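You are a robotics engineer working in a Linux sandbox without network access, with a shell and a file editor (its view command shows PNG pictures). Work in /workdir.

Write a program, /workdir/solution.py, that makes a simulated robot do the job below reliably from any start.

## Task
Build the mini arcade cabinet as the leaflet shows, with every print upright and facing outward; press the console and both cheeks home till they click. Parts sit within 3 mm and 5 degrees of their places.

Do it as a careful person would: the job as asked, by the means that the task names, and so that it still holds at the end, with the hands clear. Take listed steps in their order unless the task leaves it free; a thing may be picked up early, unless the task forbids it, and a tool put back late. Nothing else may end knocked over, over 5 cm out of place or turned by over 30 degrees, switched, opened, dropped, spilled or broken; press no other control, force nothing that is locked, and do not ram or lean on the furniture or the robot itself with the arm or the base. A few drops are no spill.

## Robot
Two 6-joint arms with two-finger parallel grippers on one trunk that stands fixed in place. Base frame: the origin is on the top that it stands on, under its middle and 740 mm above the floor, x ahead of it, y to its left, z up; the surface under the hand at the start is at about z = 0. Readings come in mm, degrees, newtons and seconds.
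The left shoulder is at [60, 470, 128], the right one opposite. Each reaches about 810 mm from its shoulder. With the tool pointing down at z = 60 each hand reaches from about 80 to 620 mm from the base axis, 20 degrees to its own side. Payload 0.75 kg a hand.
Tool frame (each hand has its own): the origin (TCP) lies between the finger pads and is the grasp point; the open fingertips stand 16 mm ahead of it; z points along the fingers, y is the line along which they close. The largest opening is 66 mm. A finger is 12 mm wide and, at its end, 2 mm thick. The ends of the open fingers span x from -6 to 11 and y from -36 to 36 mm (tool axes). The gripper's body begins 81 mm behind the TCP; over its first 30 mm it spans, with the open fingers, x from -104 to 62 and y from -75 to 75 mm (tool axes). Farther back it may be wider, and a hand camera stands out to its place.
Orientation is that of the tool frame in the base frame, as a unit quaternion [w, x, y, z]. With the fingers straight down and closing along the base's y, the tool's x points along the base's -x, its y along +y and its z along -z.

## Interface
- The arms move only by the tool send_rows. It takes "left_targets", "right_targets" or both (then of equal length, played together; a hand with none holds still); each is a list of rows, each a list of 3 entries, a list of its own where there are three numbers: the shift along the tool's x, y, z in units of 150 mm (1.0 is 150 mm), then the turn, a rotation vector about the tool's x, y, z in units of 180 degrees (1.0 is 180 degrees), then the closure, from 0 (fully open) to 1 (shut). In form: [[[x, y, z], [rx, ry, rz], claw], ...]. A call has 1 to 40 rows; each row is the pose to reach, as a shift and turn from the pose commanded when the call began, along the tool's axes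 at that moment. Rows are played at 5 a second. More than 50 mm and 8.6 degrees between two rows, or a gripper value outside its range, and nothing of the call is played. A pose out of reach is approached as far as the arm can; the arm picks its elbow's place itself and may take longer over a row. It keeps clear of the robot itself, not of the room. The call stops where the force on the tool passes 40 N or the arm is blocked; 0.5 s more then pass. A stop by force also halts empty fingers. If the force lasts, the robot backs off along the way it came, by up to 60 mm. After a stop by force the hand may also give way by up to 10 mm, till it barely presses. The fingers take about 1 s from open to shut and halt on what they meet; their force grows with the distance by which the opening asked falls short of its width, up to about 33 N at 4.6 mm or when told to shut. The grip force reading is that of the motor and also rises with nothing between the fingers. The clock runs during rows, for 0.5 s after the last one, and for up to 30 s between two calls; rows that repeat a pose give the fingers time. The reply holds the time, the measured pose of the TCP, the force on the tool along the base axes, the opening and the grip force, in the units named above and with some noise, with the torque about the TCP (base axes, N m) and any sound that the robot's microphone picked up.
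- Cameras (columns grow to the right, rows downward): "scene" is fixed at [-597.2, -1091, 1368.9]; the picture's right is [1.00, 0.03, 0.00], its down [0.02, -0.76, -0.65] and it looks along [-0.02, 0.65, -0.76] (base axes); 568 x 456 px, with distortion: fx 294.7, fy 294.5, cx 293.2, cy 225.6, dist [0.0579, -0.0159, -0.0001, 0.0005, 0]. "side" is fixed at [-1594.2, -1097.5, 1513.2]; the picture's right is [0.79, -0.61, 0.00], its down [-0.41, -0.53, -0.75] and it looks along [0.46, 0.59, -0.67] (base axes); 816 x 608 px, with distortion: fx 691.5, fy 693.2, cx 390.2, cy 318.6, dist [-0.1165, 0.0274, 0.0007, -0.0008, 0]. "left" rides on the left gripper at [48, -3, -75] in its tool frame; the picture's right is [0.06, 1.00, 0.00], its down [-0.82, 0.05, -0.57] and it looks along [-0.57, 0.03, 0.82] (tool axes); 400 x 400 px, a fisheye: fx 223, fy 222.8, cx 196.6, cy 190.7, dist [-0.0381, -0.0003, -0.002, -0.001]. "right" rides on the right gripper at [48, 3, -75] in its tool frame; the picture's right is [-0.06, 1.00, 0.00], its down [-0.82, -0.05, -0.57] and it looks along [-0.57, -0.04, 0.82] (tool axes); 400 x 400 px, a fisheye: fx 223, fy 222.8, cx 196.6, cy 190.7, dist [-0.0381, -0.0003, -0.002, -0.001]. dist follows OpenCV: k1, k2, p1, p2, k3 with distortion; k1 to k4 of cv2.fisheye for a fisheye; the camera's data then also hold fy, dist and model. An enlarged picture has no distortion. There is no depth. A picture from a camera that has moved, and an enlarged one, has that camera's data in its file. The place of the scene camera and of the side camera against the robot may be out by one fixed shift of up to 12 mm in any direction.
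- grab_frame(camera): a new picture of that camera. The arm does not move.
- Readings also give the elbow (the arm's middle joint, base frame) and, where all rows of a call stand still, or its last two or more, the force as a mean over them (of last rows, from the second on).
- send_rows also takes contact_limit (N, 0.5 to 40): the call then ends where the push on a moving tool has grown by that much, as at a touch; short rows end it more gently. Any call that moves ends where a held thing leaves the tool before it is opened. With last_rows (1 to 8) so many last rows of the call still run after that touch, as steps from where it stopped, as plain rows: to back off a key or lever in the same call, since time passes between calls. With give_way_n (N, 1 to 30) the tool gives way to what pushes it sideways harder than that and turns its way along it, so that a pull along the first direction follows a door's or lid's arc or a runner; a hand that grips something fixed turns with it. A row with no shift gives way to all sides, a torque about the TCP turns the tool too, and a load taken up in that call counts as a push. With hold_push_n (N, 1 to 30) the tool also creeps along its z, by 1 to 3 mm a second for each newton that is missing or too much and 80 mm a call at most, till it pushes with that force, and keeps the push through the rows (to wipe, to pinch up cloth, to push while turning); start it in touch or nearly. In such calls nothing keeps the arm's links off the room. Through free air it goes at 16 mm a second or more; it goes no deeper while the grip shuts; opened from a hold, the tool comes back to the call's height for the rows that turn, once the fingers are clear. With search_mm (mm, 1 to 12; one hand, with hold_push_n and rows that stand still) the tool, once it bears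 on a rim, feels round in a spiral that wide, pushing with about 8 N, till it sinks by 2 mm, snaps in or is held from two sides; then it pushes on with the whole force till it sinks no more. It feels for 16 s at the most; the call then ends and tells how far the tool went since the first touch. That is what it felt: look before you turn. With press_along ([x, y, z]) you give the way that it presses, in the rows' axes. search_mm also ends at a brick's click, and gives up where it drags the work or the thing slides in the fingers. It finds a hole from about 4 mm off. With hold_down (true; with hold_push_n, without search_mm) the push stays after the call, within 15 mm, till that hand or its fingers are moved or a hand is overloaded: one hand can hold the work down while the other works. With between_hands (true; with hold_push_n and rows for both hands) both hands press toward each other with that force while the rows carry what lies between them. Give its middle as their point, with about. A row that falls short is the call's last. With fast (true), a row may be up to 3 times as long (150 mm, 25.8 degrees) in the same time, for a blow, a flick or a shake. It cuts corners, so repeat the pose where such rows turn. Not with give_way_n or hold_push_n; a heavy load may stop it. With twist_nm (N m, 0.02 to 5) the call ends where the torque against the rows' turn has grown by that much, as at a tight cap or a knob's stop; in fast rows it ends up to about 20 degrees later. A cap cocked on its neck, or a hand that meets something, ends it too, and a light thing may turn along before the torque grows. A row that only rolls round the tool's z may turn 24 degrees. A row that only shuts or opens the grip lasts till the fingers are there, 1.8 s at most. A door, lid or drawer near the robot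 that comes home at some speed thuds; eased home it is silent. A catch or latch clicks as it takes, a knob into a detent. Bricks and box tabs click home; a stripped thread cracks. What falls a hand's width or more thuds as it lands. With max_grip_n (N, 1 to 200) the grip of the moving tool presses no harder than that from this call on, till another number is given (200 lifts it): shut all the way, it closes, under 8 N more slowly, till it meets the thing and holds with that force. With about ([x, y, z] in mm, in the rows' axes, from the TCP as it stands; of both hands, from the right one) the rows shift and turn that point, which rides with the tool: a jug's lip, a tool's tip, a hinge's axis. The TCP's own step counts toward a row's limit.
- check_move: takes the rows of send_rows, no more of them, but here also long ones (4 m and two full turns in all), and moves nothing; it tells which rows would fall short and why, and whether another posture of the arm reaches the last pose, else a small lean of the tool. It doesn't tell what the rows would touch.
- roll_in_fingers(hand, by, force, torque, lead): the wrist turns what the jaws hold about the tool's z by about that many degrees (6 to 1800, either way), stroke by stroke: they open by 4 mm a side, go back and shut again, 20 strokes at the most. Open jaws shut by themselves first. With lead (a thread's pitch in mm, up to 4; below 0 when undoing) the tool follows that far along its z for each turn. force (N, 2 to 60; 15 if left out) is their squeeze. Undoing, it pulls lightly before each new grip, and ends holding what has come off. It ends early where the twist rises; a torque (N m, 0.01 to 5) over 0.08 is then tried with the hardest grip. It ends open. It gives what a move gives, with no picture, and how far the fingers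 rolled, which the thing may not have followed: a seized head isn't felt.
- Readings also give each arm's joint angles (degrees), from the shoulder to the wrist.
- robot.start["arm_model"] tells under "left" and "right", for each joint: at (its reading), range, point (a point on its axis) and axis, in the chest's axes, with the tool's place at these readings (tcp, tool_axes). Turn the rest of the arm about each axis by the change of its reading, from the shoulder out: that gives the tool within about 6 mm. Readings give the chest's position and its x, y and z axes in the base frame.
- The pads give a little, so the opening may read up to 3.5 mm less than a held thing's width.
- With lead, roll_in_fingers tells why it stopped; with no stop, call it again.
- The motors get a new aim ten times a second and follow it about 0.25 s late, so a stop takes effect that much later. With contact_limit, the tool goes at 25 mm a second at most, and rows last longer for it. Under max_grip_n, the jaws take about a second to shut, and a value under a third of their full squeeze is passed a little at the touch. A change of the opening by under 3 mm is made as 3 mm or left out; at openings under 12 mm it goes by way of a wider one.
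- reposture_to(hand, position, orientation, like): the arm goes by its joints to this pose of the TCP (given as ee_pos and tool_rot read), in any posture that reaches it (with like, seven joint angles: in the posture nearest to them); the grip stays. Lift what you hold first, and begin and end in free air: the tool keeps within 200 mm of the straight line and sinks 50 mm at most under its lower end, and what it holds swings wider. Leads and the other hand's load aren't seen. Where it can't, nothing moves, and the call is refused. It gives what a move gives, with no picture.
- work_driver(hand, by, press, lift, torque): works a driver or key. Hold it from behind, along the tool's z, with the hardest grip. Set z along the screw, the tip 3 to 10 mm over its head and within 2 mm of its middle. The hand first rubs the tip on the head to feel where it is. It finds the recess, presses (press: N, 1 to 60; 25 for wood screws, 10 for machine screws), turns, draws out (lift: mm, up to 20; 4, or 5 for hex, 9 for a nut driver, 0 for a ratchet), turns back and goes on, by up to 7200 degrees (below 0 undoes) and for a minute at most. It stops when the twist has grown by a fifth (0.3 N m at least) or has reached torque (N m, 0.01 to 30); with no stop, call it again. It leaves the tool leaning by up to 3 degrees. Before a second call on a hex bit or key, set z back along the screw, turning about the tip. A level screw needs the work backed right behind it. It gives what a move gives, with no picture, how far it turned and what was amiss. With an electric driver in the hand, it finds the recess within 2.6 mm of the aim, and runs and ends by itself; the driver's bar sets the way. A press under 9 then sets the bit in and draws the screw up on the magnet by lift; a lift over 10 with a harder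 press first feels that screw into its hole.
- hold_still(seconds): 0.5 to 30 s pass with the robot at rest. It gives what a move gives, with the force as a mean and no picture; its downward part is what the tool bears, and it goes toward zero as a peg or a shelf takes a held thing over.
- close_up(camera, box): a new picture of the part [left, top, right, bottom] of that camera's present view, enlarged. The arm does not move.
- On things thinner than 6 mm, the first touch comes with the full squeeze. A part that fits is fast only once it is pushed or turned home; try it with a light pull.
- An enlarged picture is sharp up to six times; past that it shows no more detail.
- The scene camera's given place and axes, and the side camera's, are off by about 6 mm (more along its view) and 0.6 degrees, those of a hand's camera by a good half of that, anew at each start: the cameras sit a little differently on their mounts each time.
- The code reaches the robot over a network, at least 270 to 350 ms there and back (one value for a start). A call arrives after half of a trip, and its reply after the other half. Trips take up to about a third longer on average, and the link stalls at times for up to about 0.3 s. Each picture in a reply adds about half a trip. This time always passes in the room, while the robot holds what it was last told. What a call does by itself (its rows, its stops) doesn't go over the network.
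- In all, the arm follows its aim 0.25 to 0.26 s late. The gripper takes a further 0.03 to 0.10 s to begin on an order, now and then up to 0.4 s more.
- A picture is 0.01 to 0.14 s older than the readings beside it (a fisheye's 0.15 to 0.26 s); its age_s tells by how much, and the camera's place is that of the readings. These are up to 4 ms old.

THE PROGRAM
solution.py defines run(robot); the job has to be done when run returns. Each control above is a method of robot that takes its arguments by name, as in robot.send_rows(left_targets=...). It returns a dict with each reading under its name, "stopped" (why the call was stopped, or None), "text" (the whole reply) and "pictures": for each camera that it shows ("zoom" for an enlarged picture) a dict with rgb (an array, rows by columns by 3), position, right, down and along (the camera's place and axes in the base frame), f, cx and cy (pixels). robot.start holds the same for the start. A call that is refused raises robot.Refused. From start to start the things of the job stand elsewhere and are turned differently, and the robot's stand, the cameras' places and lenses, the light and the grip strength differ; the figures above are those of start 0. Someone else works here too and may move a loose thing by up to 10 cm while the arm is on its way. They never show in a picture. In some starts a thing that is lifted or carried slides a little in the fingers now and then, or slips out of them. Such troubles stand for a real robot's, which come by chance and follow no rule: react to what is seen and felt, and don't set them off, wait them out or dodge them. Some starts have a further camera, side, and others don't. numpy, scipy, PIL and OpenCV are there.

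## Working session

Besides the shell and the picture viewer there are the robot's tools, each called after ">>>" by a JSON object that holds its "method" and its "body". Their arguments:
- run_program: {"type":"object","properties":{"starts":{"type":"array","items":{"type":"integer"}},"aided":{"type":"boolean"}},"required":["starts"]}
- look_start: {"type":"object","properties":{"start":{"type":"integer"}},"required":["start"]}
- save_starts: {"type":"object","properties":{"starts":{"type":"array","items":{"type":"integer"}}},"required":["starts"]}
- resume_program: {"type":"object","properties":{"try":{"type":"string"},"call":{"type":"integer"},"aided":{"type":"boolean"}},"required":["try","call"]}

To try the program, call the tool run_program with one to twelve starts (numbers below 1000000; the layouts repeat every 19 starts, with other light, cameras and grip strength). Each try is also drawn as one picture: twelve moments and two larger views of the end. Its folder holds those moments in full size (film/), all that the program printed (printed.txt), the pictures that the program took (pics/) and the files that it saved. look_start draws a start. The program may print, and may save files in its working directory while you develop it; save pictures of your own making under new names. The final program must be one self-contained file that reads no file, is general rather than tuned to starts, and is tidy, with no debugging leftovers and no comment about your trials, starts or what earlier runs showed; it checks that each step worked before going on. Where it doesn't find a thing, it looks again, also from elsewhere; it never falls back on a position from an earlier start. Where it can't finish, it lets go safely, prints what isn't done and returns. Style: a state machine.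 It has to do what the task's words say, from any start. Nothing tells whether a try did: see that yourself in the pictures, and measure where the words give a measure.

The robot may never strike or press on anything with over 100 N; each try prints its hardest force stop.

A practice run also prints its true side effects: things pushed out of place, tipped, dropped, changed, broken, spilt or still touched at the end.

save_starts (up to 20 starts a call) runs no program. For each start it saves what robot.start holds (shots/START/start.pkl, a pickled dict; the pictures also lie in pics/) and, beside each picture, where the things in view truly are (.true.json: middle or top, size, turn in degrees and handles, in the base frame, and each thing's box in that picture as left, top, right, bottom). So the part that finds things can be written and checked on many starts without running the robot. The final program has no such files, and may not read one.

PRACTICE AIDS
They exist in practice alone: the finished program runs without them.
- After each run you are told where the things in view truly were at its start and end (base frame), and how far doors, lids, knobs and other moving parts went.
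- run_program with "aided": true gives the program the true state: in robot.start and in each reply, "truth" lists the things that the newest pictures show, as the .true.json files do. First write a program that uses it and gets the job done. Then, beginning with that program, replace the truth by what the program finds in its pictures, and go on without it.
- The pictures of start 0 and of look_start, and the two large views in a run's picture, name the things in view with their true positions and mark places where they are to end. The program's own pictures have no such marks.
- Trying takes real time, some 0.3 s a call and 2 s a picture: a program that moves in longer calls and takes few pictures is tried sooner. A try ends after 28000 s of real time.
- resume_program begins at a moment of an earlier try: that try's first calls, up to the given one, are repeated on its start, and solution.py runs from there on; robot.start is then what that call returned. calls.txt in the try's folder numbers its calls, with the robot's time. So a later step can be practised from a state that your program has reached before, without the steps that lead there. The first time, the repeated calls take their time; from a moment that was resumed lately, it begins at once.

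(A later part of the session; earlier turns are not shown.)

```bash
cd /workdir && cat src/a_geometry.py src/b_shapes.py
```

```text
import re
from collections import namedtuple
from contextlib import suppress
from dataclasses import dataclass

import cv2
import numpy as np
from scipy.linalg import block_diag
from scipy.spatial import ConvexHull
from scipy.spatial.distance import cdist
from scipy.spatial.transform import Rotation

# --------------------------------------------------------------------------
# Geometry. Lengths are in mm, angles in degrees, poses are 4 x 4 matrices.
# --------------------------------------------------------------------------

RAD = np.pi / 180
UP = np.array([0.0, 0.0, 1.0])


def unit(v):
    v = np.asarray(v, float)
    return v / (np.linalg.norm(v, axis=-1, keepdims=True) + 1e-12)


def turn(vector):
    """The rotation matrix of a rotation vector."""
    return cv2.Rodrigues(np.asarray(vector, float) * RAD)[0]


def turn_vector(matrix):
    return Rotation.from_matrix(matrix).as_rotvec(degrees=True)


def pose(rotation=None, place=(0, 0, 0)):
    out = np.eye(4)
    if rotation is not None:
        out[:3, :3] = rotation
    out[:3, 3] = place
    return out


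def shift(x=0.0, y=0.0, z=0.0):
    return pose(None, (x, y, z))


def flat_pose(x, y, z, yaw):
    return pose(turn([0, 0, yaw]), (x, y, z))


def inverse(frame):
    return pose(frame[:3, :3].T, -frame[:3, :3].T @ frame[:3, 3])


def carry(frame, points):
    return np.asarray(points, float) @ frame[:3, :3].T + frame[:3, 3]


def twist_pose(twist):
    """The pose of a twist: a shift followed by a rotation vector."""
    return pose(turn(twist[3:6]), twist[:3])


def pose_twist(frame):
    return np.r_[frame[:3, 3], turn_vector(frame[:3, :3])]


def adjoint(frame):
    """Turns a small twist of a frame into the same motion as a twist of its parent."""
    rotation, place = frame[:3, :3], frame[:3, 3]
    out = np.zeros((6, 6))
    out[:3, :3] = out[3:, 3:] = rotation
    out[:3, 3:] = np.cross(place, rotation.T).T * RAD
    return out


def yaw_of(frame):
    return np.arctan2(frame[1, 0], frame[0, 0]) / RAD


def tilt_of(frame):
    return np.arccos(np.clip(frame[2, 2], -1, 1)) / RAD


def wrap(angle):
    return (angle + 180) % 360 - 180


def apart(a, b):
    """The distance and the angle between two poses."""
    twist = pose_twist(inverse(a) @ b)
    return np.linalg.norm(twist[:3]), np.linalg.norm(twist[3:])


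def between(a, b, share):
    spin = turn_vector(b[:3, :3] @ a[:3, :3].T)
    return pose(turn(spin * share) @ a[:3, :3], a[:3, 3] + share * (b[:3, 3] - a[:3, 3]))


# --------------------------------------------------------------------------
# Shapes of the parts: unions of coloured convex solids. A part's frame lies
# under its middle; x points to the cabinet's right, y to its back, z up.
# --------------------------------------------------------------------------

BLACK, GREY, WHITE = (68, 68, 70), (135, 133, 137), (330, 330, 320)
YELLOW, BLUE, RED = (270, 215, 35), (70, 145, 230), (215, 45, 45)
TABLE, STEEL = (172, 176, 182), (55, 55, 55)
INK = 0.04


class Shape:
    """Knows its outline points and where rays meet it."""

    def __init__(self, solids, spacing=2.0):
        self.solids = []
        points, ways = [], []
        for corners, colour, *plain in solids:
            corners = np.asarray(corners, float)
            hull = ConvexHull(corners)
            self.solids.append((self._faces(hull), np.array(colour, float)))
            for a, b in [] if plain else self._creases(hull):
                count = max(1, int(np.linalg.norm(b - a) / spacing))
                points += [a + (b - a) * (k + 0.5) / count for k in range(count)]
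                ways += [unit(b - a)] * count
        corners = np.vstack([solid[0] for solid in solids])
        self.corners, self.hull = corners[ConvexHull(corners).vertices], self._faces(ConvexHull(corners))
        self.low, self.high = corners.min(0), corners.max(0)
        self.middle, self.half = (self.low + self.high) / 2, (self.high - self.low) / 2
        ticks = [np.linspace(a, b, int((b - a) / 25) + 2) for a, b in zip(self.low, self.high)]
        self.lattice = np.stack(np.meshgrid(*ticks), -1).reshape(-1, 3)
        self.bounds = np.c_[np.r_[np.eye(3), -np.eye(3)], np.r_[-self.high, self.low]]
        self.points, self.ways = self._outline(np.reshape(points, (-1, 3)), np.reshape(ways, (-1, 3)))

    @staticmethod
    def _faces(hull):
        return hull.equations[np.unique(hull.equations.round(5) + 0.0, axis=0, return_index=True)[1]]

    @staticmethod
    def _creases(hull):
        for face, neighbours in enumerate(hull.neighbors):
            for k, other in enumerate(neighbours):
                if face < other and hull.equations[face, :3] @ hull.equations[other, :3] < 0.98:
                    a, b = hull.points[np.delete(hull.simplices[face], k)]
                    if np.linalg.norm(b - a) > 1:
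                        yield a, b

    def _outline(self, points, ways):
        """Drops doubles, buried points and those on a seam within one plain face."""
        _, first = np.unique(((points + 0.013) * 4).round(), axis=0, return_index=True)
        points, ways = points[np.sort(first)], ways[np.sort(first)]
        u = unit(np.cross(ways, [0.53, 0.31, 0.79]))
        v = np.cross(ways, u)
        angles = np.arange(16) * np.pi / 8
        ring = points[:, None] + 0.015 * (u[:, None] * np.cos(angles)[:, None] + v[:, None] * np.sin(angles)[:, None])
        paint = np.zeros(ring.shape[:2])
        for planes, colour in self.solids:
            paint[(ring @ planes[:, :3].T + planes[:, 3] < 0).all(2)] = colour.sum()
        filled = (paint > 0).sum(1)
        seam = (filled == 8) & (paint.sum(1) == 8 * paint.max(1, initial=0))
        keep = (filled < 16) & ~seam
        return points[keep], ways[keep]

    @staticmethod
    def _enter(planes, origin, rays):
        slope = planes[:, :3] @ rays.T
        slope[slope == 0] = 1e-12
        reach = -(planes[:, :3] @ origin + planes[:, 3])[:, None] / slope
        entries = np.where(slope < 0, reach, -np.inf)
        near, far = entries.max(0), np.where(slope > 0, reach, np.inf).min(0)
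        return (near < far) & (far > 0), near, entries

    def distance(self, frame, points):
        """About how far each point lies outside the shape's hull; negative inside."""
        points = carry(inverse(frame), points)
        outside = np.linalg.norm(np.maximum(abs(points - self.middle) - self.half, 0), axis=-1)
        beyond = (points @ self.hull[:, :3].T + self.hull[:, 3]).max(-1)
        return np.where(outside > 0, np.maximum(outside, beyond), beyond)

    def cast(self, frame, rays, depth, colours, up):
        """Enters into depth and colours where this shape is the nearest thing on a camera's rays."""
        origin, rays, up = inverse(frame)[:3, 3], rays @ frame[:3, :3], up @ frame[:3, :3]
        chosen = np.flatnonzero(self._enter(self.bounds, origin, rays)[0])
        rays = rays[chosen]
        for planes, colour in self.solids if len(chosen) else []:
            hit, near, entries = self._enter(planes, origin, rays)
            hit &= (near < depth[chosen]) & (near > 0)
            depth[chosen[hit]] = near[hit]
            facing = (planes[:, :3] @ up)[entries[:, hit].argmax(0)]
            colours[chosen[hit]] = colour * np.interp(facing, [-1, 0, 1], [0.35, 0.5, 1])[:, None]


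def box(x0, x1, y0, y1, z0, z1):
    return [(x, y, z) for x in (x0, x1) for y in (y0, y1) for z in (z0, z1)]


def circle(radius, count, a=0.0, b=0.0):
    angles = np.arange(count) * 2 * np.pi / count
    return list(zip(a + radius * np.sin(angles), b + radius * np.cos(angles)))


def well(x, y, half_x, half_y, wall, z0, z1, colour, lead=0.0):
    """Four walls round an opening whose mouth is widened by a lead-in."""
    section = [(0, z0), (0, z1 - 2 * lead), (lead, z1), (wall, z1), (wall, z0)]
    signs = [(-1, -1), (1, -1), (1, 1), (-1, 1), (-1, -1)]
    return [([(x + a * (half_x + out), y + b * (half_y + out), z) for a, b in signs[k:k + 2] for out, z in section],
             colour) for k in range(4)]


def plinth_shape(bx=65.55, by=61.6, zb=9.62, dx=38.5, dy0=-55.8, dy1=55.8, zd=19.7, wy=24.0, wa=26.54, wb=8.54, ww=2.27,
                 wz=26.95, wl=0.9, sx=45.0, sa=3.42, sb=36.43, sw=2.93, sz=20.05, sl=1.18, px=24.0, py=-20, pr=3.8, pt=2.85, pz=26.4):
    solids = [(box(-bx, bx, -by, by, 0, zb), BLACK), (box(-dx, dx, dy0, dy1, zb, zd), BLACK)]
    solids += well(0, wy, wa, wb, ww, zd, wz, BLACK, wl)
    for side in (-1, 1):
        solids += well(side * sx, 0, sa, sb, sw, zb, sz, BLACK, sl)
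        solids.append(([(x, y, z) for r, z in ((pr, zd), (pr, pz), (pt, 30)) for x, y in circle(r, 12, side * px, py)],
                       BLACK))
    solids.append((box(-18, 18, 3.5, 10, zd, zd + INK), (150, 130, 55), "plain"))
    return Shape(solids)


def battery_shape(x=26.0, y=8.05, z=34.0):
    return Shape([(box(-x, x, -y, y, 0, z), BLUE)], 1.2)


def console_shape(w=41.0, d=22.0, zf=41, zb=52, hx=-21.0, hy=0, hr=8.9, b0=10.0, db=10.5, r0=-6.0, r1=6.0, br=3.4,
                  l0=21.3, l1=30.6):
    def top(y):
        return zf + (zb - zf) * (y + d) / (2 * d)

    side = [(-d, 0), (d, 0), (d, zb), (-d, zf)]
    solids = [([(x, y, z) for x in xs for y, z in side], colour) for xs, colour in (((-w, 0), YELLOW), ((0, w), BLACK))]
    solids.append(([(x, y, top(y) + h) for x, y in circle(hr, 6, hx, hy) for h in (-1, INK)], BLACK))
    solids.append((box(-32, -8, -d - INK, 1 - d, l0, l1), (300, 300, 300)))
    for a in (b0, b0 + db, b0 + 2 * db):
        for b in (r0, r1):
            dome = [(x, y, top(y) + h) for r, h in ((br, 0), (2, 2)) for x, y in circle(r, 8, a, b)]
            solids.append((dome, RED, "plain"))
    ball = [(x, y, 58.4 + h) for r, h in ((2, -13), (4.8, -2), (4.8, 2), (2, 4.6)) for x, y in circle(r, 8, -21, -3)]
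    solids.append((ball, RED, "plain"))
    return Shape(solids, 1.5)


def cheek_shape(side, t=3.0, y0=-50.0, y1=46.0, yt=-6, z1=136.0, y2=2, z2=126, y3=-8, z3=68, z4=56, z0=10.3,
                tab=36.0, hy=20.2, hz=71.7, hr=24.8, g0=9, g1=40.0, gz=61.0, gw=2.35, go=5.35, rh=4.0):
    """The left (-1) cheek is yellow, the right (1) one black. The frame lies under the middle of the tab."""
    colour, badge = (BLACK, YELLOW) if side > 0 else (YELLOW, BLACK)

    def slab(outline, x0=-t, x1=t):
        return [(side * x, y, z) for x in (x0, x1) for y, z in outline]

    solids = [(slab(outline), colour) for outline in (
        [(-tab, 0), (tab, 0), (tab, z0), (-tab, z0)],
        [(y0, z0), (y1, z0), (y1, z3), (y3, z3), (y0, z4)],
        [(y3, z3), (y1, z3), (y1, z2), (y2, z2)],
        [(y2, z2), (y1, z2), (y1, 150), (yt, 150), (yt, z1)])]
    for groove, foot in ((g0, gz), (g1, z0)):
        for way in (-1, 1):
            rail = [(gw, foot), (go, foot), (go, 146), (gw, 146)]
            mouth = [(gw, 146), (go, 146), (5.4, 150), (3.9, 150)]
            solids += [(slab([(groove + way * y, z) for y, z in piece], -t - rh, -t), colour) for piece in (rail, mouth)]
    solids.append((slab(circle(hr, 6, hy, hz), t - 1, t + INK), badge))
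    return Shape(solids)


def service_shape(w=41.5, t=2.0, h=138.0, lx=22.4, l0=37.2, l1=58.4, vx=24.35, v0=79.8, dv=5.94, vw=1.15):
    solids = [(box(-w, w, -t, t, 0, h), WHITE), (box(-lx, lx, 1, t + INK, l0, l1), (330, 270, 35))]
    solids += [(box(-vx, vx, 1, t + INK, v0 + dv * k - vw, v0 + dv * k + vw), BLACK) for k in range(7)]
    return Shape(solids)


def screen_shape(w=41.5, t=2.0, h=88.0, lx=35.0, l0=6.1, l1=63.9):
    return Shape([(box(-w, w, -t, t, 0, h), (150, 150, 153)), (box(-lx, lx, -t - INK, -1, l0, l1), (45, 45, 45))], 1.5)


def roof_shape(x=51.1, y=29.25, h=22.85, sx=51.3, sy=29.3, sz=9.0, lx=48.2, l0=1.6, l1=20.4):
    solids = [(box(-x, x, -y, y, sz, h), BLACK), (box(-lx, lx, -sy - INK, 1 - sy, l0, l1), WHITE)]
    return Shape(solids + well(0, 0, sx - 2, sy - 2, 2, 0, sz, BLACK), 1.5)


def board(x=85.0, y=110.0, rim=2.5):
    return [(box(-x, x, -y, y, 0, 5), GREY)] + well(0, 0, x - rim, y - rim, rim, 5, 9, GREY)


def tray_shape(x=85.0, y=110.1, rim=2.4, hy=4.1, a=27.0, b=9.1, w=2.1, z=11.2):
    return Shape(board(x, y, rim) + well(0, hy, a, b, w, 5, z, GREY), 4)


def rack_shape(x=85.0, y=110.1, rim=2.5, cx=42.0, cy=45.0, a=3.6, b=37.2, w=2.35, z=15, pa=42.1, pb=2.9):
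    solids = board(x, y, rim)
    for side in (-1, 1):
        solids += well(side * cx, cy, a, b, w, 5, z, GREY) + well(0, -50 + side * 22, pa, pb, w, 5, 19, GREY)
    return Shape(solids, 4)


def leaflet_shape():
    section = ((-96, 1), (-94, 0), (40, 264), (38, 265))
    return Shape([([(x, y, z) for x in (-210, 210) for y, z in section], (380, 380, 370))], 8)


def finger_shape(side, ta=-1.47, tb=8.58, th=1.4, lean=7.17, xk=-20.11, xg=18.66, tg=18.72, gap=0.0):
    """A finger of the shut gripper, in the tool's frame."""
    def rim(x, z, thick):
        inner = gap + lean * (16 - z) / 70
        return [(x, side * inner, z), (x, side * (inner + thick), z)]

    tip = rim(ta, 16, th) + rim(tb, 16, th)
    waist = rim(xk, -34.7, 19) + rim(xg, -34.7, tg)
    root = rim(-29, -50.5, 20) + rim(-26, -60, 19) + rim(25, -42, 20) + rim(28, -50, 20) + rim(23, -59, 19)
    return Shape([(tip + waist, STEEL), (waist + root, STEEL, "plain"),
                  (box(-24, 18, side * 7, side * 26, -81, -58), STEEL, "plain")], 1.0)


def hand_shape():
    """The gripper's body with its cameras, roughly: it only hides things."""
    return Shape([(box(-22, 22, -72, 72, -110, -81), STEEL), (box(-35, 35, -35, 35, -230, -100), STEEL),
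                  (box(-104, -35, -24, 24, -150, -88), STEEL), (box(36, 62, -13, 13, -105, -88), STEEL)], 50)
```

```bash
cd /workdir && cat src/c_vision.py
```

```text
# --------------------------------------------------------------------------
# Fitting shapes to the edges in a picture.
# --------------------------------------------------------------------------


class Picture:
    """A picture with its lens. Points are given in the camera's frame."""

    def __init__(self, data):
        self.rgb = np.asarray(data["rgb"], np.float32)
        self.smooth = cv2.GaussianBlur(self.rgb, (0, 0), 0.6)
        self.size = np.array(self.rgb.shape[1::-1])
        self.focal = np.array([data["f"], data.get("fy", data["f"])])
        self.centre = np.array([data["cx"], data["cy"]])
        self.fisheye = np.asarray(data["dist"]) if data.get("model") == "fisheye" else None
        u, _, vt = np.linalg.svd(np.array([data["right"], data["down"], data["along"]], float).T)
        self.stated = pose(u @ vt, data["position"])

    def project(self, points):
        if self.fisheye is None:
            return self.centre + self.focal * points[..., :2] / np.maximum(points[..., 2:], 1e-3)
        radius = np.linalg.norm(points[..., :2], axis=-1, keepdims=True) + 1e-9
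        angle = np.minimum(np.arctan2(radius, points[..., 2:]), 1.5)
        return self.centre + self.focal * self._bend(angle) * points[..., :2] / radius

    def _bend(self, angle):
        return angle * np.polyval([*self.fisheye[::-1], 1], angle * angle)

    def rays(self, pixels):
        flat = (pixels - self.centre) / self.focal
        if self.fisheye is None:
            return unit(np.c_[flat, np.ones(len(flat))])
        angles = np.linspace(0, 1.5, 60)
        angle = np.interp(np.linalg.norm(flat, axis=1), self._bend(angles), angles)
        return np.c_[unit(flat) * np.sin(angle)[:, None], np.cos(angle)]

    def shows(self, points, margin=3):
        pixels = self.project(points)
        inside = ((pixels > margin) & (pixels < self.size - 1 - margin)).all(-1)
        return inside & (unit(points)[..., 2] > (0.1 if self.fisheye is None else 0.53))

    def sample(self, pixels):
        pixels = np.asarray(pixels, np.float32)
        return cv2.remap(self.smooth, pixels[..., 0], pixels[..., 1], cv2.INTER_LINEAR, borderMode=cv2.BORDER_REPLICATE)


def trace(scene, rays, up):
    """Depth and colour along rays into a scene of (shape, pose) pairs; NaN colours where nothing is met."""
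    depth, colours = np.full(len(rays), np.inf), np.full((len(rays), 3), np.nan)
    for shape, frame in scene:
        shape.cast(frame, rays, depth, colours, up)
    return depth, colours


def tone(colours):
    return np.log(colours + 14)


class Edges:
    """The visible outline points of one shape and the picture's edges across each of them."""

    STEP = 0.5

    def __init__(self, picture, scene, index, up, most=700):
        shape, frame = scene[index]
        self.picture = picture
        chosen = np.flatnonzero(picture.shows(carry(frame, shape.points)))
        points = carry(frame, shape.points[chosen])
        seen = trace(scene, unit(points), up)[0] > np.linalg.norm(points, axis=1) - 0.4
        chosen = chosen[seen]
        chosen = chosen[np.linspace(0, len(chosen) - 1, min(len(chosen), 2 * most)).astype(int)]
        points, ways = carry(frame, shape.points[chosen]), shape.ways[chosen] @ frame[:3, :3].T
        pixels = picture.project(points)
        along = unit(picture.project(points + 0.05 * ways) - pixels)
        sideways = np.cross(unit(points), ways)
        clear = np.linalg.norm(sideways, axis=1) > 0.12
        sideways = unit(sideways)
        across = (picture.project(points + 0.05 * sideways) - pixels) / 0.05
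        across -= along * (across * along).sum(1, keepdims=True)
        scale = np.linalg.norm(across, axis=1) + 1e-9

        offsets = np.array([-2.4, -0.5, 0.5, 2.4])[:, None, None]
        rays = unit(points + offsets * sideways / scale[:, None]).reshape(-1, 3)
        depth, colours = trace(scene, rays, up)
        depth, tones = np.minimum(depth, 1e4).reshape(4, -1), tone(colours).reshape(4, -1, 3)
        guess = np.where(np.isnan(tones), tone(np.array(TABLE, float)), tones)
        shadow = 0.1 * np.clip((depth[1] - depth[2]) / 5, -1, 1) * (abs(depth[1] - depth[2]) > 3)
        step = guess[2] - guess[1] + shadow[:, None]
        open_side = np.isnan(tones[1:3, :, 0])
        contrast = np.maximum(np.linalg.norm(step, axis=1), 0.4 * (open_side[0] != open_side[1]))
        clutter = np.linalg.norm(guess[0] - guess[1], axis=1) + np.linalg.norm(guess[3] - guess[2], axis=1)
        keep = np.flatnonzero(clear & (contrast > 0.12) & (clutter < 0.9 * contrast))
        keep = keep[np.linspace(0, len(keep) - 1, min(len(keep), most)).astype(int)]

        self.count = len(keep)
        self.chosen = chosen[keep]
        self.pixels, self.along, self.across, self.scale = pixels[keep], along[keep], unit(across[keep]), scale[keep]
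        self.step, self.sides = step[keep], tones[1:3, keep]
        self.weight = np.clip(contrast[keep] / 0.6, 0.25, 1) * np.where(clutter[keep] > 0.2, 0.4, 1)
        normal = sideways[keep] @ frame[:3, :3]
        self.rows = self.scale[:, None] * np.c_[normal, np.cross(shape.points[self.chosen], normal) * RAD]

    def search(self, reach):
        """Lists, for each offset across a point, the nearest matching edge and its strength."""
        half = int(reach / self.STEP) + 1
        offsets = np.arange(-half - 4, half + 5) * self.STEP
        line = self.pixels[:, None] + offsets[:, None] * self.across[:, None]
        profile = sum(self.picture.sample(line + k * self.along[:, None]) for k in (-1.3, 0, 1.3)) / 3
        before, after = tone(profile[:, :-8]), tone(profile[:, 8:])
        wanted = np.broadcast_to(self.step[:, None], before.shape)
        wanted = np.where(np.isnan(self.sides[0])[:, None], self.sides[1][:, None] - before, wanted)
        wanted = np.where(np.isnan(self.sides[1])[:, None], after - self.sides[0][:, None], wanted)
        size = np.linalg.norm(wanted, axis=2) + 1e-6
        found = after - before
        agreement = (found * wanted).sum(2) / size
        likeness = np.clip(agreement / (np.linalg.norm(found, axis=2) + 1e-6), 0, 1)
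        strength = np.clip(agreement / np.clip(0.55 * size, 0.14, 0.8), 0, 1) * np.minimum(1, 1.3 * likeness)
        slope = ((profile[:, 6:-2] - profile[:, 2:-6]) * wanted).sum(2) / size
        left, mid, right = slope[:, :-2], slope[:, 1:-1], slope[:, 2:]
        strength = strength[:, 1:-1]
        highest = cv2.dilate(slope.astype(np.float32), np.ones((1, 9), np.uint8))[:, 1:-1]
        peak = (mid > left) & (mid >= right) & (strength > 0.3) & (mid > 0.7 * highest) & (mid > 2)
        self.offsets = offsets[5:-5]
        place = self.offsets + self.STEP * 0.5 * (left - right) / np.minimum(left - 2 * mid + right, -1e-6)
        columns = np.arange(peak.shape[1])
        last = np.maximum.accumulate(np.where(peak, columns, -9999), 1)
        following = np.minimum.accumulate(np.where(peak, columns, 9999)[:, ::-1], 1)[:, ::-1]
        nearest = np.clip(np.where(columns - last < following - columns, last, following), 0, len(columns) - 1)
        self.place = np.take_along_axis(np.where(peak, place, 1e3), nearest, 1)
        self.strength = np.take_along_axis(np.where(peak, strength, 0), nearest, 1) * self.weight[:, None]

    def match(self, twists, width):
        """For each twist of the shape: where each point's edge is, and how much it counts."""
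        moved = twists @ self.rows.T
        columns = np.clip(((moved - self.offsets[0]) / self.STEP).round().astype(int), 0, len(self.offsets) - 1)
        points = np.arange(self.count)
        place = self.place[points, columns]
        return place, self.strength[points, columns] / (1 + ((place - moved) / width) ** 2) ** 2

    def align(self, mean, spread, reach, rng):
        """The likeliest twist under a Gaussian prior, what the edges tell of it, and the share that match."""
        self.search(reach)
        prior = np.linalg.inv(spread)
        noise = 14 * (0.3 ** 2 + (0.13 * self.scale) ** 2)
        tight = 1.0 + 0.25 * np.median(self.scale)
        twists = np.array([np.zeros(6), mean])

        def merit(width):
            away = twists - mean
            return self.match(twists, width)[1].sum(1) / self.weight.sum() - 0.004 * (away @ prior * away).sum(1)

        widths = [2 * tight, 1.5 * tight, tight, tight]
        if reach > 5:
            draws = rng.standard_normal((900, 6)) * rng.uniform(0.3, 1.4, (900, 1))
            twists = np.r_[twists, mean + draws @ np.linalg.cholesky(spread).T]
            twists = twists[np.r_[0, np.argsort(-merit(max(reach / 5, 2 * tight)))[:30]]]
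            widths = [max(reach / k, 2 * tight) for k in (3, 4, 6, 9)] + widths
        pairs = (self.rows[:, :, None] * self.rows[:, None]).reshape(-1, 36)
        for width in widths:
            place, weight = self.match(twists, width)
            weight = weight / noise * min(1, 2 * tight / width) ** 2
            told = (weight @ pairs).reshape(-1, 6, 6)
            pull = (weight * place) @ self.rows
            twists = np.linalg.solve(told + prior, (pull + prior @ mean)[..., None])[..., 0]
        best = merit(1.5 * tight).argmax()
        share = self.match(twists[best][None], 1.5 * tight)[1].sum() / self.weight.sum()
        return twists[best], told[best], pull[best], share


def fit_scene(picture, scene, spread, up, least=0.3):
    """Moves the first shapes of a scene onto the picture's edges.

    spread is the joint covariance of their twists. Returns their poses, the information that the
    picture holds on their twists, and for each the share of its outline that was found.
    """
    rng = np.random.default_rng(0)
    count = len(spread) // 6
    starts, scene = [frame for _, frame in scene[:count]], list(scene)
    unsettled = np.full(count, np.inf)
    for _ in range(5):
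        mean = np.concatenate([pose_twist(inverse(scene[k][1]) @ starts[k]) for k in range(count)])
        left, information, shares = spread.copy(), np.zeros_like(spread), [0.0] * count
        for k in range(count):
            own = slice(6 * k, 6 * k + 6)
            edges = Edges(picture, scene, k, up)
            if edges.count < 12:
                unsettled[k] = 0
                continue
            doubt = np.sqrt(np.percentile((edges.rows @ left[own, own] * edges.rows).sum(1), 90))
            offset = np.percentile(abs(edges.rows @ mean[own]), 90)
            reach = np.clip(min(3 * doubt + offset + 2, 3 + unsettled[k]), 4, 45)
            twist, told, pull, shares[k] = edges.align(mean[own], left[own, own], reach, rng)
            unsettled[k] = np.percentile(abs(edges.rows @ twist), 90)
            if shares[k] < least and unsettled[k] < 6:
                continue
            information[own, own] = told * (shares[k] >= least)
            gain = left[:, own] @ np.linalg.inv(np.eye(6) + told @ left[own, own])
            change = gain @ (pull - told @ mean[own])
            if shares[k] >= least:
                mean, left = mean + change, left - gain @ told @ left[own]
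                left = (left + left.T) / 2
            for j in range(count):
                part = slice(6 * j, 6 * j + 6)
                if j == k or np.isinf(unsettled[j]):
                    move = twist if j == k else mean[part].copy()
                    scene[j] = (scene[j][0], scene[j][1] @ twist_pose(move))
                    mean[part] -= move
        if unsettled.max() < 1.0:
            break
    frames = [scene[k][1] @ twist_pose(mean[6 * k:6 * k + 6]) for k in range(count)]
    return frames, information, shares


# --------------------------------------------------------------------------
# Searching a picture for a thing by its colours.
# --------------------------------------------------------------------------


def tints(colours, table=TABLE):
    """Lightness and hue (from blue to yellow) against the table's, with little left of shading."""
    tones = tone(colours * np.divide(TABLE, table)) - tone(np.array(TABLE))
    hue = np.interp(tones @ [0.5, 0.5, -1], [-0.42, -0.12, 0.2, 0.6], [-1, 0, 0, 1])
    hue *= np.interp(tones.max(-1), [-1.35, -0.95], [0, 1])
    lightness = np.interp(tones.mean(-1), [-0.68, -0.45, -0.2, 0.1], [-0.9, -0.3, -0.2, 0.1])
    return np.stack([lightness - abs(hue) * (lightness + 0.3), hue], -1).astype(np.float32)


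def tint_map(picture, camera, others):
    """A picture's tints, with NaN where other things hide the table."""
    columns, rows = np.meshgrid(*[np.arange(2, size, 4) for size in picture.size])
    rays = picture.rays(np.c_[columns.ravel(), rows.ravel()])
    hidden = np.isfinite(trace(others, rays, camera[2, :3])[0]) | ~picture.shows(rays, 0)
    x, y, _ = carry(camera, rays * camera[2, 3] / np.maximum(-rays @ camera[2, :3], 0.01)[:, None]).T
    colours = picture.smooth[rows.ravel(), columns.ravel()][~hidden & (abs(x - 190) < 200) & (abs(y) < 450)]
    lightness = colours.sum(1)
    table = np.median(colours[lightness >= np.median(lightness)], axis=0) if len(colours) else TABLE
    out = cv2.GaussianBlur(tints(picture.smooth, table), (0, 0), 0.8)
    hidden = cv2.dilate(hidden.reshape(rows.shape).astype(np.uint8), np.ones((3, 3)))
    out[cv2.resize(hidden, tuple(picture.size), interpolation=cv2.INTER_NEAREST) > 0] = np.nan
    return out


def likeness(seen, expected):
    """How much of a pattern of tints each row of samples repeats. NaN samples are hidden."""
    shown = (~np.isnan(seen[..., 0])).astype(np.float32)
    count = shown.sum(-1, keepdims=True) + 1e-6

    def mismatch(lightness, hue, leeway):
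        shade = np.clip((lightness * shown).sum(-1, keepdims=True) / count, -leeway, leeway)
        return ((abs(lightness - shade) + abs(hue)) * shown).sum(-1) + 1e-3

    wrong = mismatch(*np.moveaxis(np.nan_to_num(seen - expected), -1, 0), 0.2)
    return (1 - wrong / mismatch(*expected.T, 1)) * np.minimum(shown.mean(-1) / 0.7, 1)


def pattern(group, up, cells):
    """Points on and round a group of (shape, pose) pairs as a camera sees it on the table, with their tints."""
    corners = np.vstack([carry(frame, shape.corners) for shape, frame in group])
    ahead = unit(corners.mean(0))
    flat = corners / (corners @ ahead)[:, None] - ahead
    axes = np.linalg.svd(flat - flat.mean(0), full_matrices=False)[2][:2]
    low, high = (flat @ axes.T).min(0), (flat @ axes.T).max(0)
    ticks = np.linspace(low - 0.14 * (high - low), high + 0.14 * (high - low), cells)
    rays = unit(ahead + np.stack(np.meshgrid(*ticks.T), -1).reshape(-1, 2) @ axes)
    depth, colours = trace(group, rays, up)
    met = np.isfinite(depth)
    near = cv2.dilate(met.reshape(cells, cells).astype(np.uint8), np.ones((3, 3)), iterations=cells // 7).ravel() > 0
    depth[~met], colours[~met] = np.linalg.norm(corners.mean(0)), TABLE
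    return (rays * depth[:, None])[near], tints(colours[near])


def search(picture, camera, group, others, around, reach):
    """Where on the table a group of (shape, pose) pairs may stand: (likeness, pose) pairs, the best first."""
    seen = tint_map(picture, camera, others)

    def best_near(x, y, yaw, span, step, cells):
        place = inverse(camera) @ flat_pose(x, y, 2, yaw)
        points, expected = pattern([(shape, place @ frame) for shape, frame in group], camera[2, :3], cells)
        ticks = np.linspace(-span, span, round(2 * span / step) + 1)
        moves = np.stack(np.meshgrid(ticks, ticks, [0]), -1).reshape(-1, 3)
        slides = picture.project(points.mean(0) + moves @ camera[:3, :3]) - picture.project(points.mean(0))
        pixels = picture.project(points).astype(np.float32) + slides[:, None].astype(np.float32)
        scores = likeness(cv2.remap(seen, pixels, None, cv2.INTER_NEAREST, borderValue=[np.nan] * 2), expected)
        return scores.max(), shift(*moves[scores.argmax()]) @ camera @ place

    step = 4 + 0.1 * group[0][0].half[:2].min()
    tiles = np.arange(-(reach // 80), reach // 80 + 1) * 80
    coarse = [best_near(x, y, yaw, 40, step, 14) for x in around[0] + tiles for y in around[1] + tiles
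              if -50 < x < 430 and picture.shows(carry(inverse(camera), (x, y, 0)), -20) for yaw in range(0, 360, 18)]
    found = []
    for _, place in sorted(coarse, key=lambda entry: -entry[0])[:80]:
        if len(found) < 8 and all(max(apart(place, other)) > 30 for _, other in found):
            for span in (1.5, 0.6):
                finer = [best_near(*place[:2, 3], yaw_of(place) + 3 * span * more, span * step, span * step / 3, 21)
                         for more in range(-2, 3)]
                score, place = max(finer, key=lambda entry: entry[0])
            found.append((score, place))
    return sorted(found, key=lambda entry: -entry[0])
```

```bash
cd /workdir && cat src/d_estimate.py src/e_arms.py
```

```text
# --------------------------------------------------------------------------
# The arms' kinematics.
# --------------------------------------------------------------------------

UPPER_ARM, FOREARM, HAND_LENGTH = 305.9, 300.0, 199.8
JOINT_AXES = (2, 1, 1, 2, 1, 2)
LINK_LENGTHS = (0, UPPER_ARM, FOREARM, 0, 0, HAND_LENGTH)
JOINT_RANGES = np.array([(-170, 170), (-30, 79), (21, 150), (-165, 165), (14, 122), (-171, 171)])


def link_frames(shoulder, joints):
    """The frame at the end of each link, the tool's last, for one posture or many."""
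    joints = np.asarray(joints, float) * RAD
    frames = [shift(*shoulder)]
    for k, (axis, length) in enumerate(zip(JOINT_AXES, LINK_LENGTHS)):
        a, b = (axis + 1) % 3, (axis + 2) % 3
        joint = np.tile(np.eye(4), joints.shape[:-1] + (1, 1))
        joint[..., a, a] = joint[..., b, b] = np.cos(joints[..., k])
        joint[..., b, a] = np.sin(joints[..., k])
        joint[..., a, b] = -joint[..., b, a]
        frames.append(frames[-1] @ joint @ shift(z=length))
    return frames[1:]


def solve_joints(shoulder, tool):
    """The elbow-up posture for one tool pose or many. Out of reach, the elbow comes out straight."""
    x, y, z = (tool[..., :3, 3] - HAND_LENGTH * tool[..., :3, 2] - shoulder).T
    elbow = np.arccos(np.clip((x * x + y * y + z * z - UPPER_ARM ** 2 - FOREARM ** 2) / (2 * UPPER_ARM * FOREARM), -1, 1))
    lean = np.arctan2(np.hypot(x, y), z) - np.arctan2(FOREARM * np.sin(elbow), UPPER_ARM + FOREARM * np.cos(elbow))
    joints = np.stack([np.arctan2(y, x), lean, elbow] + [0 * x] * 3, -1) / RAD
    wrist = link_frames(shoulder, joints)[2][..., :3, :3].swapaxes(-1, -2) @ tool[..., :3, :3]
    joints[..., 3] = np.arctan2(wrist[..., 1, 2], wrist[..., 0, 2]) / RAD
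    joints[..., 4] = np.arccos(np.clip(wrist[..., 2, 2], -1, 1)) / RAD
    joints[..., 5] = np.arctan2(wrist[..., 2, 1], -wrist[..., 2, 0]) / RAD
    return joints


def within_range(joints, margin=0.0):
    return ((joints > JOINT_RANGES[:, 0] + margin) & (joints < JOINT_RANGES[:, 1] - margin)).all(-1)


# --------------------------------------------------------------------------
# The estimate: one Kalman filter over a tree of frames. It holds the errors
# of the joints and of the camera mounts together with the parts' poses.
# --------------------------------------------------------------------------


def doubt(across, height, tilt, spin):
    """The covariance of a twist from its standard deviations."""
    return np.diag(np.square([across, across, height, tilt, tilt, spin], dtype=float))


NUDGE, SHOVE = doubt(2, 1, 1.2, 1.5), doubt(6, 4, 4, 5)


class Frame:
    """A pose in a parent frame (the base frame if there is none), with six unknowns in the filter."""

    def __init__(self, estimate, parent, local, spread, shape=None):
        self.estimate, self.shape = estimate, shape
        self.slot = estimate.add(self)
        self.put(parent, local, spread)

    def put(self, parent, local, spread):
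        """Forgets what was known of this frame."""
        self.parent, self.local = parent, local
        self.estimate.spread[self.slot] = self.estimate.spread[:, self.slot] = 0
        self.loosen(spread)

    def loosen(self, spread):
        self.estimate.spread[self.slot, self.slot] += spread

    def unsettle(self, twist):
        """Allows for a move by about this twist."""
        self.loosen(NUDGE + np.outer(twist, twist))

    def fade(self, keep, spread):
        """Lets a passing error decay toward none."""
        self.local = twist_pose(keep * pose_twist(self.local))
        self.estimate.spread[self.slot] *= keep
        self.estimate.spread[:, self.slot] *= keep
        self.loosen((1 - keep ** 2) * spread)

    def place(self):
        return self.parent.place() @ self.local if self.parent else self.local

    def place_in(self, other):
        return inverse(other.place()) @ self.place() if other else self.place()

    def gradient(self):
        """How the unknowns move this frame, as a twist of the base frame."""
        rows = self.parent.gradient() if self.parent else np.zeros((6, len(self.estimate.spread)))
        rows[:, self.slot] = adjoint(self.place())
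        return rows

    def gradient_in(self, other):
        """How the unknowns move this frame against another, as a twist of its own."""
        return adjoint(inverse(self.place())) @ (self.gradient() - (other.gradient() if other else 0))

    def correct(self, change):
        self.local = self.local @ twist_pose(change)


class Thing(Frame):
    """A thing on the table. While it is not found, it lies far below."""

    def __init__(self, estimate, name, shape):
        super().__init__(estimate, None, np.eye(4), NUDGE, shape)
        self.name = name
        self.forget()

    def forget(self):
        self.put(None, shift(z=-1e4), NUDGE)

    def middle(self):
        return carry(self.place(), self.shape.middle)

    def riders(self):
        return [frame for frame in self.estimate.frames if frame.parent is self]

    def unsettle(self, twist):
        if isinstance(self.parent, Thing):
            self.parent.unsettle(adjoint(self.local) @ twist)
        else:
            super().unsettle(twist)


class Linkage(Frame):
    """The end of an arm. Its unknowns are the offsets of the joints' readings."""

    def __init__(self, estimate, shoulder):
        super().__init__(estimate, shoulder, np.eye(4), np.diag(np.square([0.7, 0.7, 0.7, 2.5, 1.0, 2.5])))
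        self.joints, self.offsets = np.zeros(6), np.zeros(6)

    def read(self, joints):
        self.joints = joints
        self.correct(0)

    def gradient(self):
        rows = self.parent.gradient()
        starts = [np.eye(4)] + link_frames((0, 0, 0), self.joints + self.offsets)
        rows[:, self.slot] = np.transpose([adjoint(self.parent.place() @ start)[:, 3 + axis]
                                           for start, axis in zip(starts, JOINT_AXES)])
        return rows

    def correct(self, change):
        self.offsets = self.offsets + change
        self.local = link_frames((0, 0, 0), self.joints + self.offsets)[-1]


Sighting = namedtuple("Sighting", "pose beyond noise share")
SEEN, SURE = 0.45, 0.58


class Estimate:
    SHAPE_ERROR = doubt(0.12, 0.12, 0.12, 0.08)

    def __init__(self):
        self.frames, self.spread = [], np.zeros((0, 0))

    def add(self, frame):
        self.frames.append(frame)
        self.spread = np.pad(self.spread, (0, 6))
        return slice(len(self.spread) - 6, len(self.spread))

    def scene(self, camera, first=()):
        """All shapes with their poses in a camera's frame, the given ones first."""
        rest = [frame for frame in self.frames if frame.shape and frame not in first]
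        return [(frame.shape, inverse(camera) @ frame.place()) for frame in [*first, *rest]]

    def measure(self, camera, picture, frames, slack=NUDGE):
        """For each frame: its pose in the camera by this picture alone, its covariance and the share of outline found."""
        rows = np.vstack([frame.gradient_in(camera) for frame in frames])
        spread = rows @ self.spread @ rows.T + np.kron(np.eye(len(frames)), slack)
        scene = self.scene(camera.place(), frames)
        poses, information, shares = fit_scene(picture, scene, spread, camera.place()[2, :3])
        moves = np.concatenate([pose_twist(inverse(start) @ end) for (_, start), end in zip(scene, poses)])
        held_back = np.linalg.solve(spread, moves).reshape(-1, 6)
        sightings = {}
        for k, frame in enumerate(frames):
            noise = np.linalg.inv(information[6 * k:6 * k + 6, 6 * k:6 * k + 6] + np.eye(6) / 15 ** 2)
            sightings[frame] = Sighting(poses[k], noise @ held_back[k], noise + self.SHAPE_ERROR, shares[k])
        return sightings

    def absorb(self, camera, sightings):
        """Corrects all unknowns by the sightings. A thing that is not where it can be is taken to have moved."""
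        def miss(frame):
            return pose_twist(inverse(frame.place_in(camera)) @ sightings[frame].pose) + sightings[frame].beyond

        def surprising(frame):
            rows = frame.gradient_in(camera)
            return miss(frame) @ np.linalg.solve(rows @ self.spread @ rows.T + sightings[frame].noise, miss(frame)) > 35

        sightings = {frame: sighting for frame, sighting in sightings.items()
                     if sighting.share >= (SURE if surprising(frame) else SEEN)}
        if not sightings:
            return
        for frame in filter(surprising, sightings):
            LOG("   surprise", getattr(frame, "name", "finger"), miss(frame))
            frame.unsettle(miss(frame))
        noise = block_diag(*[sighting.noise for sighting in sightings.values()])
        applied = np.zeros(len(self.spread))
        for _ in range(3):
            rows = np.vstack([frame.gradient_in(camera) for frame in sightings])
            gain = np.linalg.solve(rows @ self.spread @ rows.T + noise, rows @ self.spread).T
            change = gain @ (np.concatenate([miss(frame) for frame in sightings]) + rows @ applied) - applied
            applied += change
            for frame in self.frames:
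                frame.correct(change[frame.slot])
        self.spread = self.spread - gain @ rows @ self.spread
        self.spread = (self.spread + self.spread.T) / 2


# --------------------------------------------------------------------------
# Moving the arms.
# --------------------------------------------------------------------------

FINGERTIPS = shift(3.5, 0, 16)
WIDEST = 66.0
HAND_BALLS = np.array([(0, y, -96, 27) for y in (-54, -20, 20, 54)]
                      + [(0, 0, z, 42) for z in (-125, -165, -200)]
                      + [(-80, 0, -108, 32), (-70, 0, -135, 36), (50, 0, -84, 19), (40, 0, -105, 22)], float)
FINGER_BALLS = np.array([(0, 2, 13, 3), (7, 2, 13, 3), (-2, 5, 2, 5), (8, 5, 2, 5), (-5, 8, -12, 8), (8, 8, -12, 8),
                         (-9, 13, -30, 11), (9, 13, -30, 11), (-15, 17, -57, 17), (13, 17, -57, 17)], float)


class Trouble(Exception):
    """A step did not work; the message says what was seen or felt."""


class Arm:
    FLEX = doubt(0.35, 0.35, 0.15, 0.15)
    PLAY = np.array([0.08, 0.5, 0.3, 0.08, 0.1, 0.1])
    STIFFNESS = np.array([13.1, 80.7, 69.1, 3.2, 11.3, 3.2])
    NEAR_ENOUGH = np.array([0.015, 0.04, 0.04, 0.35, 0.35, 0.3])

    def __init__(self, bench, name):
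        self.bench, self.name = bench, name
        estimate, start = bench.estimate, bench.robot.start
        self.shoulder = np.array([60.0, 470.0 if name == "left" else -470.0, 128.0])
        self.linkage = Linkage(estimate, Frame(estimate, None, shift(*self.shoulder), doubt(1, 0.5, 0.15, 0.1)))
        self.tool = Frame(estimate, self.linkage, np.eye(4), self.FLEX, hand_shape())
        self.fingers = [Frame(estimate, self.tool, np.eye(4), doubt(0.2, 0.2, 0.1, 0.1), finger_shape(side))
                        for side in (-1, 1)]
        self.read(start)
        self.lens = Picture(start["pictures"][name])
        self.camera = Frame(estimate, self.tool, inverse(self.reading) @ self.lens.stated, doubt(2.5, 4.5, 0.3, 0.3))
        self.command, self.opening = self.reading, WIDEST
        self.sag, self.way = np.zeros(6), np.zeros(6)
        self.load = None

    def read(self, reply):
        w, x, y, z = reply[self.name + "_tool_rot"]
        self.reading = pose(Rotation.from_quat([x, y, z, w]).as_matrix(), reply[self.name + "_ee_pos"])
        self.width, self.force = reply[self.name + "_width"], np.array(reply[self.name + "_ft_force"])
        joints = solve_joints(self.shoulder, self.reading)
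        self.tool.fade(0.99 * np.exp(-np.linalg.norm(joints - self.joints) / 30), self.FLEX)
        self.linkage.read(joints)
        for side, finger in zip((-1, 1), self.fingers):
            finger.local = shift(y=side * self.width / 2)

    @property
    def joints(self):
        return self.linkage.joints

    def joints_for(self, tool):
        """The joint readings at which the tool truly has this pose (or these poses)."""
        return solve_joints(np.zeros(3), inverse(self.linkage.parent.place()) @ tool) - self.linkage.offsets

    def balls(self, joints, width=None, loaded=True):
        """Centres and radii of balls that cover the arm and its load in each of these postures."""
        frames = link_frames(self.shoulder, np.atleast_2d(joints) + self.linkage.offsets)
        finger = FINGER_BALLS + [0, (self.width if width is None else width) / 2, 0, 0]
        balls = np.r_[HAND_BALLS, finger, finger * [1, -1, 1, 1]]
        if self.load and loaded:
            points = carry(self.load.local, self.load.shape.lattice)
            balls = np.r_[balls, np.c_[points, np.zeros(len(points))]]
        hand = balls[:, :3] @ frames[-1][:, :3, :3].swapaxes(1, 2) + frames[-1][:, None, :3, 3]
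        elbow, wrist = frames[1][:, None, :3, 3], frames[2][:, None, :3, 3]
        forearm = elbow + np.linspace(0, 0.86, 7)[:, None] * (wrist - elbow)
        return np.concatenate([hand, forearm], 1), np.r_[balls[:, 3], np.full(7, 38)]

    def send(self, poses):
        """Plays tool poses as rows."""
        for first in range(0, len(poses), 40):
            chunk = poses[first:first + 40]
            twists = [pose_twist(inverse(self.command) @ tool) for tool in chunk]
            closure = float(1 - self.opening / WIDEST)
            rows = [[(twist[:3] / 150).tolist(), (twist[3:] / 180).tolist(), closure] for twist in twists]
            stopped = self.bench.call("send_rows", **{self.name + "_targets": rows})["stopped"]
            self.command = self.reading if stopped else chunk[-1]
            if stopped:
                raise Trouble(f"the {self.name} arm was stopped: {stopped}")

    def drive(self, aims, stride=30.0, rest=0):
        """Commands the joints through these postures, at most stride mm a row."""
        corners = [solve_joints(self.shoulder, self.command), *aims]
        poses = []
        for a, b in zip(corners, corners[1:]):
            fine = link_frames(self.shoulder, np.linspace(a, b, 13))[-1]
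            longest = np.max([apart(*pair) for pair in zip(fine, fine[1:])], axis=0) * 12
            count = int(max(longest / (stride, min(stride / 3, 8)))) + 1
            poses += list(link_frames(self.shoulder, np.linspace(a, b, count + 1)[1:])[-1])
        self.send(poses + poses[-1:] * rest)

    def move(self, *postures, stride=30.0, rest=0):
        """Goes through postures in free air, leading each joint by its sag and its friction."""
        if not within_range(np.array(postures)).all():
            raise Trouble(f"a place is out of the {self.name} arm's reach")
        changes = np.diff([self.joints, *postures], axis=0)
        ways = np.sign(changes) * (abs(changes) > self.NEAR_ENOUGH)
        self.drive(np.add(postures, self.sag) + ways * self.PLAY, stride, rest)
        self.sag = np.clip(self.sag + postures[-1] - self.joints, -1.8, 1.8)

    def step_toward(self, point, goal):
        """The posture that brings a point of the tool to its goal with as few sticky joints as can be."""
        change = self.joints_for(goal @ inverse(point)) - self.joints
        posture = self.joints + change * (abs(change) > self.NEAR_ENOUGH)
        trials = posture + self.linkage.offsets + np.eye(4, 6, -1) / 10
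        places = (self.linkage.parent.place() @ link_frames((0, 0, 0), trials)[-1] @ point)[:, :3, 3]
        slopes = (places[1:] - places[0]).T * 10
        posture[:3] += np.linalg.solve(slopes, goal[:3, 3] - places[0])
        rising = np.linalg.solve(slopes, UP)
        if abs(self.joints[1] - posture[1]) < abs(rising[1]):
            posture[:3] += rising * (self.joints[1] - posture[1]) / rising[1]
        return posture

    def settle(self, point, goal, across=1.0, height=2.0, angle=1.0, tries=8):
        """Corrects until a point of the tool rests at its goal."""
        for _ in range(tries):
            now = self.tool.place() @ point
            miss = goal[:3, 3] - now[:3, 3]
            LOG("   settle", miss, turn_vector(goal[:3, :3] @ now[:3, :3].T), self.sag)
            if np.hypot(*miss[:2]) < across and abs(miss[2]) < height and apart(now, goal)[1] < angle:
                return True
            self.move(self.step_toward(point, goal), stride=6)
        return False

    def slide(self, tool, stride=10.0):
        """Goes to a tool pose along a straight line."""
        start = self.tool.place()
        shares = np.linspace(0, 1, int(apart(start, tool)[0] / 25) + 2)[1:]
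        self.move(*[self.joints_for(between(start, tool, share)) for share in shares], stride=stride)

    def offset(self, point, goal):
        """Where a point of the tool is against its goal, as a twist in the goal's axes."""
        return pose_twist(inverse(goal) @ self.tool.place() @ point)

    def steer(self, point, goal, sink):
        """One small step that leads a point of the tool onto the goal's z axis and down it. Returns how far it sank."""
        offset = self.offset(point, goal)
        spin = -0.3 * (offset[3:] - np.clip(offset[3:], -0.6, 0.6))
        step = twist_pose(np.r_[-0.7 * np.clip(offset[:2], -4, 4), -sink, spin])
        self.send([self.command @ point @ step @ inverse(point)])
        LOG("   steer", self.offset(point, goal), self.force)
        return offset[2] - self.offset(point, goal)[2]

    def lower(self, point, goal, height, stride):
        """Steers a point of the tool down to a height over its goal. Returns False if something holds it up."""
        lag = 0.0
        while (left := self.offset(point, goal)[2] - height) > 0:
            sink = min(stride, max(left / 2, 1.3))
            lag = max(0.0, 0.95 * lag + sink - self.steer(point, goal, sink))
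            if lag > 3.5 + stride / 2:
                return False
        return True

    def press(self, point, done):
        """Pushes straight down at a point of the tool, harder step by step till done() holds, then eases off."""
        start = solve_joints(self.shoulder, self.command)
        trials = self.joints + self.linkage.offsets + np.eye(7, 6, -1) / 10
        heights = (link_frames(self.shoulder, trials)[-1] @ point)[:, 2, 3]
        give = (heights[0] - heights[1:]) * 10 / self.STIFFNESS
        for force in range(3, 34, 3):
            if done() or np.linalg.norm(self.force) > 35:
                break
            self.drive([start + force * give], stride=2.5)
            LOG("   press", force, (self.tool.place() @ point)[:3, 3], turn_vector((self.tool.place() @ point)[:3, :3]), self.force, 10 * (solve_joints(self.shoulder, self.command) - self.joints))
        self.drive([start], stride=8)

    def set_jaws(self, opening):
        self.opening = min(opening, WIDEST)
        self.send([self.command] * 2)

    def fix_command(self):
        """Gives the present pose as an absolute command, so that later rows count from a known one."""
        x, y, z, w = Rotation.from_matrix(self.reading[:3, :3]).as_quat()
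        self.command = self.reading
        self.bench.call("reposture_to", hand=self.name, position=self.reading[:3, 3].tolist(), orientation=[w, x, y, z],
                        like=self.bench.reply[self.name + "_joint angles"])

    def picture(self, middle=None, radius=None):
        """The hand camera's whole view, or an enlargement of a ball in the base frame."""
        self.bench.freshen()
        if middle is None:
            return Picture(self.bench.robot.grab_frame(camera=self.name)["pictures"][self.name])
        point = carry(inverse(self.camera.place()), middle)
        half = np.clip(self.lens.focal[0] * np.arctan(radius / np.linalg.norm(point)), 34, 150)
        centre = np.clip(self.lens.project(point), half, self.lens.size - half)
        corners = np.r_[centre - half, centre + half].tolist()
        return Picture(self.bench.robot.close_up(camera=self.name, box=corners)["pictures"]["zoom"])
```

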